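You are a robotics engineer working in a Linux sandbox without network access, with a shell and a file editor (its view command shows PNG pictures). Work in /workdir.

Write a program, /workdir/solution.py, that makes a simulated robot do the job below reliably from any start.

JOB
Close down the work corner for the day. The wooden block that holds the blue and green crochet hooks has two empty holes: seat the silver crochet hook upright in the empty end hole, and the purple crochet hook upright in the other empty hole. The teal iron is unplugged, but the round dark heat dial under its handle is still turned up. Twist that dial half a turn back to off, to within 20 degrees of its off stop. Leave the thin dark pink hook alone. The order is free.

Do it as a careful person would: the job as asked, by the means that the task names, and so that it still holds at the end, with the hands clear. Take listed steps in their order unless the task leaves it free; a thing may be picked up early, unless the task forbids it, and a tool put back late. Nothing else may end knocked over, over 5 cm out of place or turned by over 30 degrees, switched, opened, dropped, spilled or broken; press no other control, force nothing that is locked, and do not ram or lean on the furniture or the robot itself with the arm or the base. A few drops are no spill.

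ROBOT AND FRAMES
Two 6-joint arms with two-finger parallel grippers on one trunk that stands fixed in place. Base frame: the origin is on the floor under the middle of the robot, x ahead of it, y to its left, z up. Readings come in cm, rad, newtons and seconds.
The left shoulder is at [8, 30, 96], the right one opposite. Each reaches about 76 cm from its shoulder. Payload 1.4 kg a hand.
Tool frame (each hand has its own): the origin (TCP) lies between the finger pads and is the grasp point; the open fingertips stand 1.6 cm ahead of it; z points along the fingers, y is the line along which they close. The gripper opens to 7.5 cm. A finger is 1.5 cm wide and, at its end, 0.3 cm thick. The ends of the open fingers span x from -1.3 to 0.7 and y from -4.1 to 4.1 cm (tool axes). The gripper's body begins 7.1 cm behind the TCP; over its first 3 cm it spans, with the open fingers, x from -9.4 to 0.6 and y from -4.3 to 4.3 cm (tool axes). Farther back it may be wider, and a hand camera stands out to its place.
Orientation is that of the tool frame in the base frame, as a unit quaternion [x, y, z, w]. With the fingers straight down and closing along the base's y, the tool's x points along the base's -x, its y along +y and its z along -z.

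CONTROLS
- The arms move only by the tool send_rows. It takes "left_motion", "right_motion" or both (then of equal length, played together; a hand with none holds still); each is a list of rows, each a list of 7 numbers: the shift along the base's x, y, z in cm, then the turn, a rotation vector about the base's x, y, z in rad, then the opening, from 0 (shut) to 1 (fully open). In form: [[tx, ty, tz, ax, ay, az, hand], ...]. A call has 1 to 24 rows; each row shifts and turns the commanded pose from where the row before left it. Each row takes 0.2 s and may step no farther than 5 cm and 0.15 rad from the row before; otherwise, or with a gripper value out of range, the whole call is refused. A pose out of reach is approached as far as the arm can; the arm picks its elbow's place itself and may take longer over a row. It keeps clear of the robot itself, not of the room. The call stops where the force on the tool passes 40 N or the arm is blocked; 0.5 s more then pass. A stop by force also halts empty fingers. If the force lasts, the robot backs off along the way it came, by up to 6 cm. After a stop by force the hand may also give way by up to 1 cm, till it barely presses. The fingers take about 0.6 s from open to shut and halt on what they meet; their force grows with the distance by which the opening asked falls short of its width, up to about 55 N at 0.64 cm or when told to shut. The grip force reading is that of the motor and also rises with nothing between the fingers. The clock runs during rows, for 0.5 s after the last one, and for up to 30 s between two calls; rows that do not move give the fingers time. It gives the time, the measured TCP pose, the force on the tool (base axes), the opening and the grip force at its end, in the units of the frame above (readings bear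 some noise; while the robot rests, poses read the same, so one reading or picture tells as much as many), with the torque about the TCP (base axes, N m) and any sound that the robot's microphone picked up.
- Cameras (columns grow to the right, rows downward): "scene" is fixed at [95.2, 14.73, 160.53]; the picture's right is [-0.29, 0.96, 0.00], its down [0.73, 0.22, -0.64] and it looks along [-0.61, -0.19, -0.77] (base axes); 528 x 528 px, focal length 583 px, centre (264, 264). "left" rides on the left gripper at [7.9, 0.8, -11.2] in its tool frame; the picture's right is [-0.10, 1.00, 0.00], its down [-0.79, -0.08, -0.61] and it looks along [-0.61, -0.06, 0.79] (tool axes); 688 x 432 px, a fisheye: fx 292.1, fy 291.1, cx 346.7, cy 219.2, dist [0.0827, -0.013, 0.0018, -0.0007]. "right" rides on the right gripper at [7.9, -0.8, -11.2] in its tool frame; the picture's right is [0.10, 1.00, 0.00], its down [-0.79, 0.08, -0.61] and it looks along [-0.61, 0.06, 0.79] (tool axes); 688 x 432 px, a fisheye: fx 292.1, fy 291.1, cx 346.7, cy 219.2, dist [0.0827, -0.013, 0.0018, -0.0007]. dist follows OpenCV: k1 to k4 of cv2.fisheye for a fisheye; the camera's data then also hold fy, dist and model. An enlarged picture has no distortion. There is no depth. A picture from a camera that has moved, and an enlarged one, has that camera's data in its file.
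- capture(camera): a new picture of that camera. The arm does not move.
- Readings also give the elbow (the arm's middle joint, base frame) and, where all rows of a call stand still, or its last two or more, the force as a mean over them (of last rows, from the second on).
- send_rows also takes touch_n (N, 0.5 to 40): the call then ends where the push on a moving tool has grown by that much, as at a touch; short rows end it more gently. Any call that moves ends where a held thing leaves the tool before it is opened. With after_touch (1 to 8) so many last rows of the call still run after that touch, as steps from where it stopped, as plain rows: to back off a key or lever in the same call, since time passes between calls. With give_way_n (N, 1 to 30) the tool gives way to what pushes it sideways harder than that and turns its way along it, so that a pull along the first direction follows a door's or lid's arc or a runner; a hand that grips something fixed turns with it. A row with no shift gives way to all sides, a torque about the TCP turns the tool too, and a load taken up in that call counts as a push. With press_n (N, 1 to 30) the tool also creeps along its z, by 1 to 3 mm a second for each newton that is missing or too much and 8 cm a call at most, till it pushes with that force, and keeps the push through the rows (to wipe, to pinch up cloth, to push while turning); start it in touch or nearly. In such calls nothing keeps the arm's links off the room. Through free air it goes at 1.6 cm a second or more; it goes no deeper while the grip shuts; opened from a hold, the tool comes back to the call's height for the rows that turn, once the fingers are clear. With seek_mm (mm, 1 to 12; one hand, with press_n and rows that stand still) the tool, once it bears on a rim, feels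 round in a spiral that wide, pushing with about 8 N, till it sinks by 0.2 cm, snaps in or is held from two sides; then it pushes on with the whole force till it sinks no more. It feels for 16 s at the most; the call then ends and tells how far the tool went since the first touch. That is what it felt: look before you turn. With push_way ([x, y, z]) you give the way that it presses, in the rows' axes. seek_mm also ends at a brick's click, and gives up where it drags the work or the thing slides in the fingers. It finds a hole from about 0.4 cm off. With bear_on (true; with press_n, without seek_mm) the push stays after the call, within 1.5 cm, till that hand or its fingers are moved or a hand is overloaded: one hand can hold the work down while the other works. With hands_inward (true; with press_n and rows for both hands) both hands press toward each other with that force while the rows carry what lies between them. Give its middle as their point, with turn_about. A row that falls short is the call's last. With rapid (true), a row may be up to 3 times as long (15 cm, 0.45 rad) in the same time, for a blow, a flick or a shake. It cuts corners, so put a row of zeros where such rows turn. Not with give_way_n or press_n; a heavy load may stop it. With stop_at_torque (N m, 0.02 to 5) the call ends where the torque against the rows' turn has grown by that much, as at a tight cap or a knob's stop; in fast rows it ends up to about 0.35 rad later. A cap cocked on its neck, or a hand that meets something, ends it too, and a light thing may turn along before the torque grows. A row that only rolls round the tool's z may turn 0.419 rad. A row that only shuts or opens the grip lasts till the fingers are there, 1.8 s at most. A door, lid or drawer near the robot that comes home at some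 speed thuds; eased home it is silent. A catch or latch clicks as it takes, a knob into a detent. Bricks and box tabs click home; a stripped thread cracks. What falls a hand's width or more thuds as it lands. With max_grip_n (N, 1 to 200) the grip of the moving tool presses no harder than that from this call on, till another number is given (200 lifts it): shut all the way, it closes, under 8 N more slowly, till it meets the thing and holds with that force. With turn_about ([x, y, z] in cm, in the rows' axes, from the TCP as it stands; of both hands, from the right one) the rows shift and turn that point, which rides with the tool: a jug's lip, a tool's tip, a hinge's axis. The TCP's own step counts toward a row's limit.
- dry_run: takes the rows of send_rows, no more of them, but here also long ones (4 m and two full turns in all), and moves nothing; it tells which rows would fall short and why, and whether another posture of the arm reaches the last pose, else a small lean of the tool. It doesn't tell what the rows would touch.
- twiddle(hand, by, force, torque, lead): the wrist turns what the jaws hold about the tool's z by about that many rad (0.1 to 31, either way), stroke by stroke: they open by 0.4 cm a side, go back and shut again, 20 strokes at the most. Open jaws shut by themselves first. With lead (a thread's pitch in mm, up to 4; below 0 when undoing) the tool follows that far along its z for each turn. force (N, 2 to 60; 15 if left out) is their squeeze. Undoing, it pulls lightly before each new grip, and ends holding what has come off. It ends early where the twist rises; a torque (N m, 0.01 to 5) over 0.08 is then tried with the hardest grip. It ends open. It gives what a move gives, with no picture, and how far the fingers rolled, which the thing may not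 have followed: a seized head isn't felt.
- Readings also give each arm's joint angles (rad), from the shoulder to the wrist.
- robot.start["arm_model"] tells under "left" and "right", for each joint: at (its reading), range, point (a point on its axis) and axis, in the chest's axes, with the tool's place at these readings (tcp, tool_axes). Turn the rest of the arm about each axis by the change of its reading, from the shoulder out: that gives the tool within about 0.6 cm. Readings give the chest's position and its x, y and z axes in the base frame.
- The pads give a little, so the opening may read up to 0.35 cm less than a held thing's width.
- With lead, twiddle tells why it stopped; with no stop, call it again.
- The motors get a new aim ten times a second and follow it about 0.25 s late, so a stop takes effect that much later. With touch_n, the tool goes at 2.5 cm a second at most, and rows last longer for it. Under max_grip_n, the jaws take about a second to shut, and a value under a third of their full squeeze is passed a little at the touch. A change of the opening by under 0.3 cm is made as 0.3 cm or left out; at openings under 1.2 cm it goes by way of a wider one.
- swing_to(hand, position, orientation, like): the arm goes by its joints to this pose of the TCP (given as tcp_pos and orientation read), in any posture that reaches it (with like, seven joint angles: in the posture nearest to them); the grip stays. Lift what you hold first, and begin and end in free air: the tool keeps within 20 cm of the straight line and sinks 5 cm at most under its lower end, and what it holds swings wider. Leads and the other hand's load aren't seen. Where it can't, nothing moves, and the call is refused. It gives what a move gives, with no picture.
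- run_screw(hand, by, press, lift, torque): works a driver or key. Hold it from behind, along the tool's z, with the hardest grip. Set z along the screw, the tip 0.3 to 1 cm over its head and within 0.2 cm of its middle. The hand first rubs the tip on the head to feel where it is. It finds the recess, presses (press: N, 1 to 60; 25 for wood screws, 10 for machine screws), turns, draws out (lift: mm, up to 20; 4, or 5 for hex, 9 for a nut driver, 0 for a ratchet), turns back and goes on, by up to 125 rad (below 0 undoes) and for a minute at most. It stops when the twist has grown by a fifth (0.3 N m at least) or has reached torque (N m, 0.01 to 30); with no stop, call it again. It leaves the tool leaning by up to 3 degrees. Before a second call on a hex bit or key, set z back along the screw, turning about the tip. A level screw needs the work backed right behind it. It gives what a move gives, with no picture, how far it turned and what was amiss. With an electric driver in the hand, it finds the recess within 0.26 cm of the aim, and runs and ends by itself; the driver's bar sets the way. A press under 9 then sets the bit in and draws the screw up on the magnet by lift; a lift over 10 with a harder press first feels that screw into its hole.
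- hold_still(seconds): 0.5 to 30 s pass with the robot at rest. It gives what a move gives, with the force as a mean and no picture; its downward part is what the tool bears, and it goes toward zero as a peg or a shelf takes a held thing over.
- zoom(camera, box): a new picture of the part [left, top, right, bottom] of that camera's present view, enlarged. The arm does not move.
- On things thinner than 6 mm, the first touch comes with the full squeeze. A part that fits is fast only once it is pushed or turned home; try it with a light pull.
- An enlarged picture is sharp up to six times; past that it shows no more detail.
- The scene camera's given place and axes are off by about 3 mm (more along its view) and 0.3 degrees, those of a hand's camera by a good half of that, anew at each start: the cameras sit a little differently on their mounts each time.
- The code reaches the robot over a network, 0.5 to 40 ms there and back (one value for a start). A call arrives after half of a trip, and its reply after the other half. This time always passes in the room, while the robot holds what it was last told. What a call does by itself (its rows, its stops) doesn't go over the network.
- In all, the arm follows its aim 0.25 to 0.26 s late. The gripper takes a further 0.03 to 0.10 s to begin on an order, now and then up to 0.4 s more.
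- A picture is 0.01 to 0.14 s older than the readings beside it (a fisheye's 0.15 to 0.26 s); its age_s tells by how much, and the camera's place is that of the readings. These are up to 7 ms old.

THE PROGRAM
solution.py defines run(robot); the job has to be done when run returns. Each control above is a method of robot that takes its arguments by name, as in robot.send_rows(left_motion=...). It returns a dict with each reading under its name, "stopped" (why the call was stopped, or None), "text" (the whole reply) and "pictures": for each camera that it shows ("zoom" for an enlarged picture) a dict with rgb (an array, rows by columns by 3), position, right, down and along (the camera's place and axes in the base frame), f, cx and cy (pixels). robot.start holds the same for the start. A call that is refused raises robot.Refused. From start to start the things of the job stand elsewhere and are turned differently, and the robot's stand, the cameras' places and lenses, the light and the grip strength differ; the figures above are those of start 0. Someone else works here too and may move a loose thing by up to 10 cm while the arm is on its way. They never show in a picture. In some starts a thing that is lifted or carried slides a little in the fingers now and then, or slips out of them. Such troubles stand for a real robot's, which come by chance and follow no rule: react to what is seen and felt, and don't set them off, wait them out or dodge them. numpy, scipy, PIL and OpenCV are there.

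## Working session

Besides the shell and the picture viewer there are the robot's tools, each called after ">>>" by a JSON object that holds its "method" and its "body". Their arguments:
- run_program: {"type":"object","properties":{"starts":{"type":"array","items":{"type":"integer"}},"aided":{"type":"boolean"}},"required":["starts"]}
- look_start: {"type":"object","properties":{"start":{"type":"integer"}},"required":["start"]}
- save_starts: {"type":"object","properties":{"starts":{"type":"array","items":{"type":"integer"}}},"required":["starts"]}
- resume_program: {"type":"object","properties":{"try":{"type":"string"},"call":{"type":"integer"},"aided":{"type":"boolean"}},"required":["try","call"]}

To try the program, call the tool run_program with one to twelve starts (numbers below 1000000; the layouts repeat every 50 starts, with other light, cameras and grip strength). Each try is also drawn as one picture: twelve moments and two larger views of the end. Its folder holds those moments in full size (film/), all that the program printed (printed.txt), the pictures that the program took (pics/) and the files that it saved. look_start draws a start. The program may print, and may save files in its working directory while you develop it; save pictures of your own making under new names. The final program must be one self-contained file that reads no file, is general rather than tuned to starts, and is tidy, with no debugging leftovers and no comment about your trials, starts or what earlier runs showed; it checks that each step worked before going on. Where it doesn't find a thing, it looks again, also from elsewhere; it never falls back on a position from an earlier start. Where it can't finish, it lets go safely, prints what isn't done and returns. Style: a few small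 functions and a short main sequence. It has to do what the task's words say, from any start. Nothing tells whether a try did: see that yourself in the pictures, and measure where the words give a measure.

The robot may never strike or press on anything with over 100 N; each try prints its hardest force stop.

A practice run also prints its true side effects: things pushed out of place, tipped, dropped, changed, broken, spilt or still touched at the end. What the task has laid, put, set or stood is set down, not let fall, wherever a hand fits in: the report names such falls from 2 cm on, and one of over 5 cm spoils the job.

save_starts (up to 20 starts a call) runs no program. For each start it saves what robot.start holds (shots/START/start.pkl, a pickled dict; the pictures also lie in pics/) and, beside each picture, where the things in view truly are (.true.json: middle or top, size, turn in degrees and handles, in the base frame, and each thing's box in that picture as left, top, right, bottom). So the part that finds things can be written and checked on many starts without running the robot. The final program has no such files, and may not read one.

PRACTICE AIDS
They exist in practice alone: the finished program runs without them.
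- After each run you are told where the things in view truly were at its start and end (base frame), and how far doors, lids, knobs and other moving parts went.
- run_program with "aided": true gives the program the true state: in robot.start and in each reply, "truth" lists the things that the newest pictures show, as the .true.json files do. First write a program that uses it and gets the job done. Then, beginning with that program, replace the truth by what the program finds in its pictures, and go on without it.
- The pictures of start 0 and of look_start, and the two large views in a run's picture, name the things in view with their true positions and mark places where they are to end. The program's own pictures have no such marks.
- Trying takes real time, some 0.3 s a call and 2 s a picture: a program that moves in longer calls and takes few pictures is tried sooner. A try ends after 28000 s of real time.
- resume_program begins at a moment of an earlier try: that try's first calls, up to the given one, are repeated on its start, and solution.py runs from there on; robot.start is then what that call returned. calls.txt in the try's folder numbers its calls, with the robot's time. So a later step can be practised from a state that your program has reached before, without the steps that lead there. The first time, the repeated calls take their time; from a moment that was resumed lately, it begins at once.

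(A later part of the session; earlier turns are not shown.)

View /workdir/my/ends3.png

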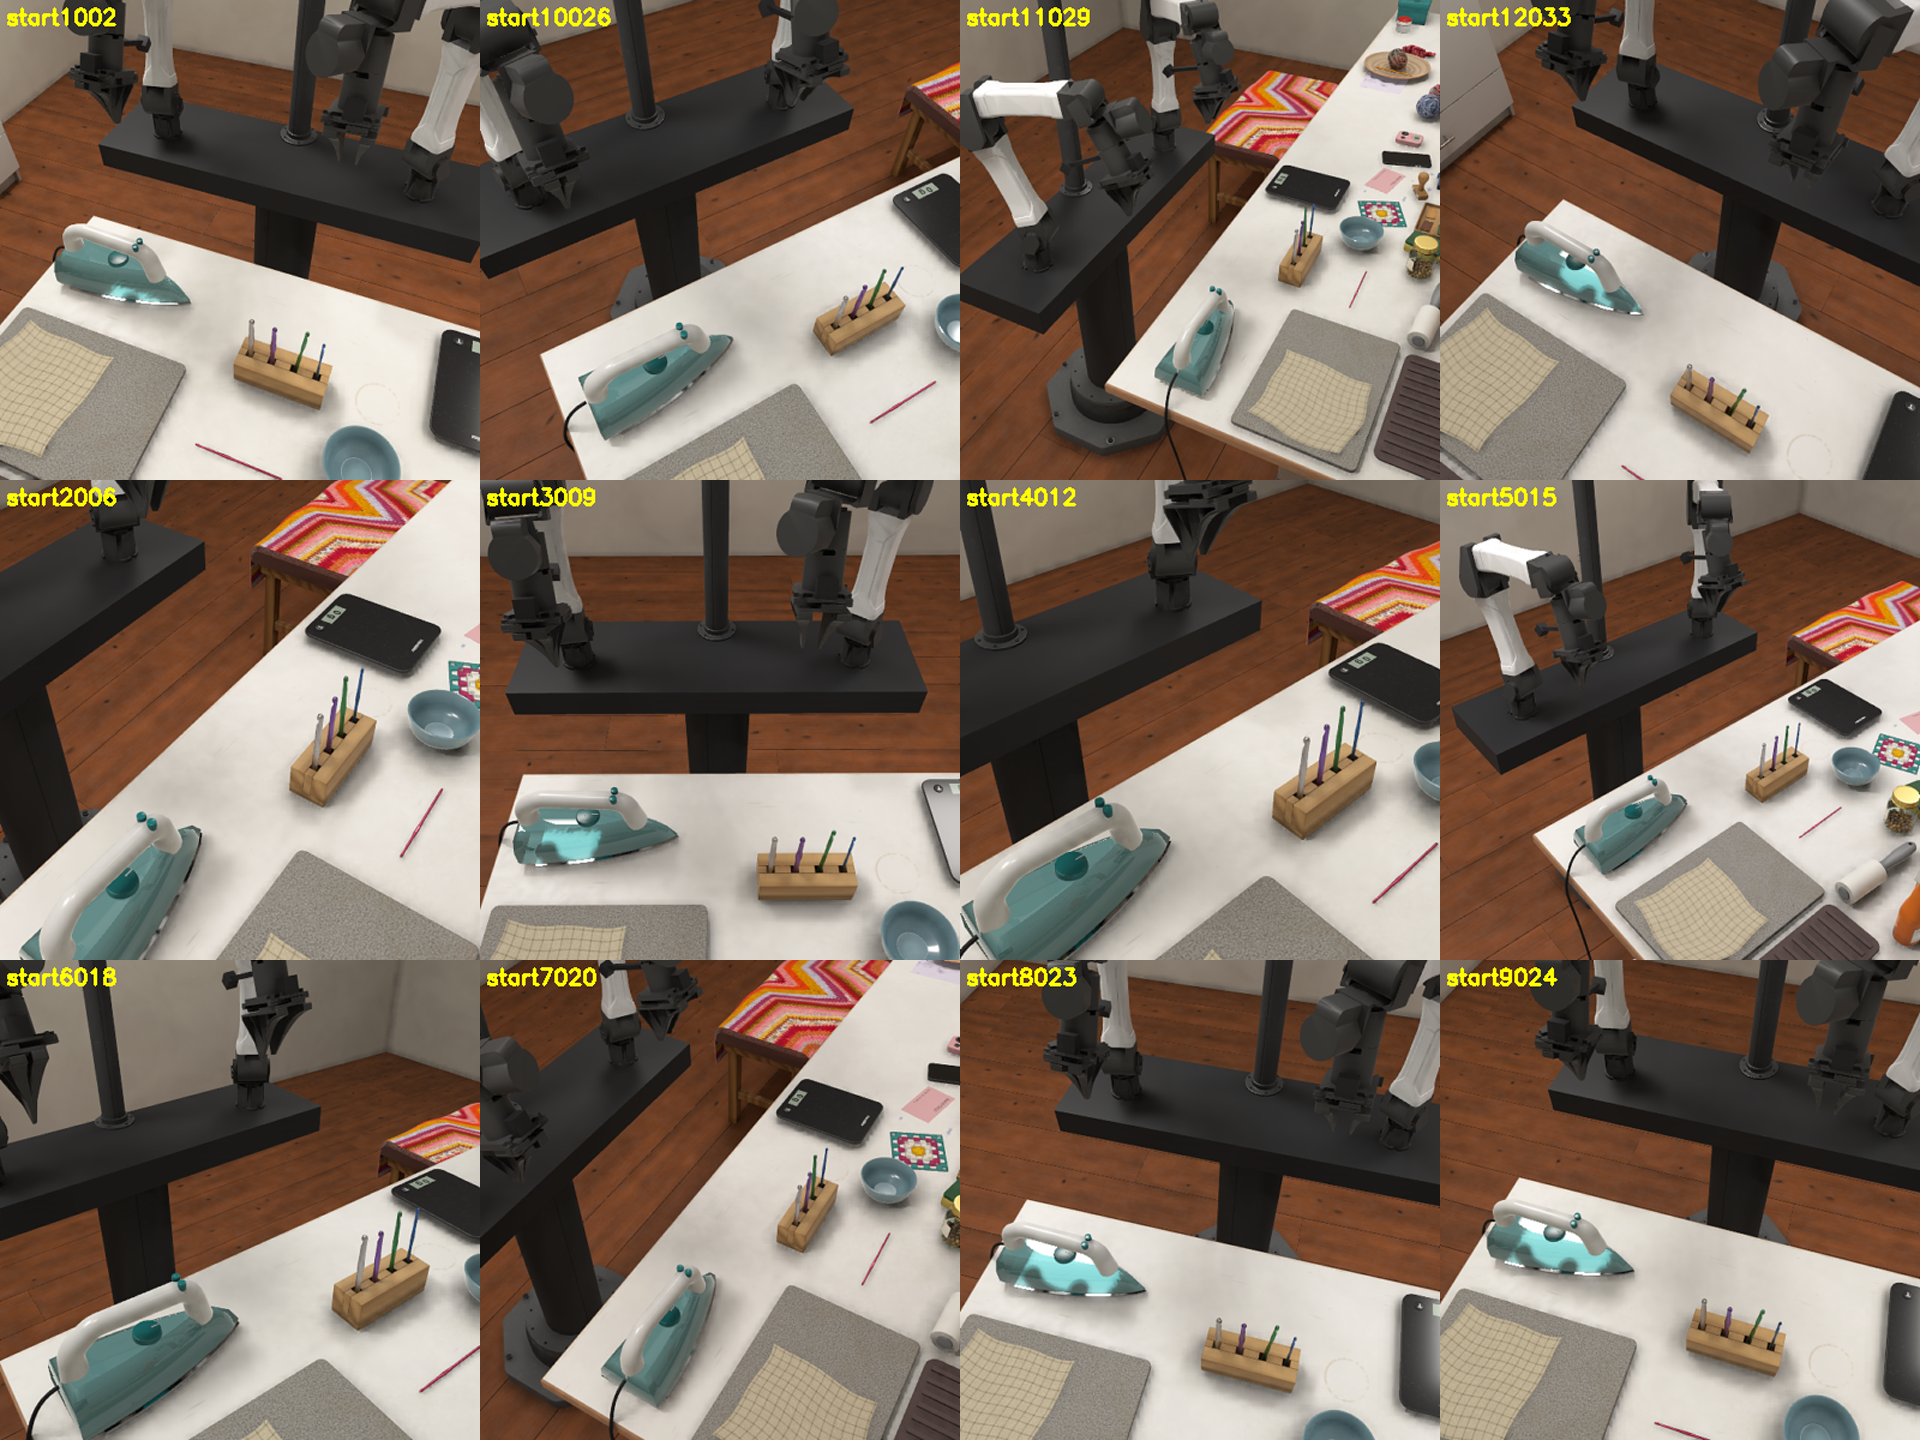

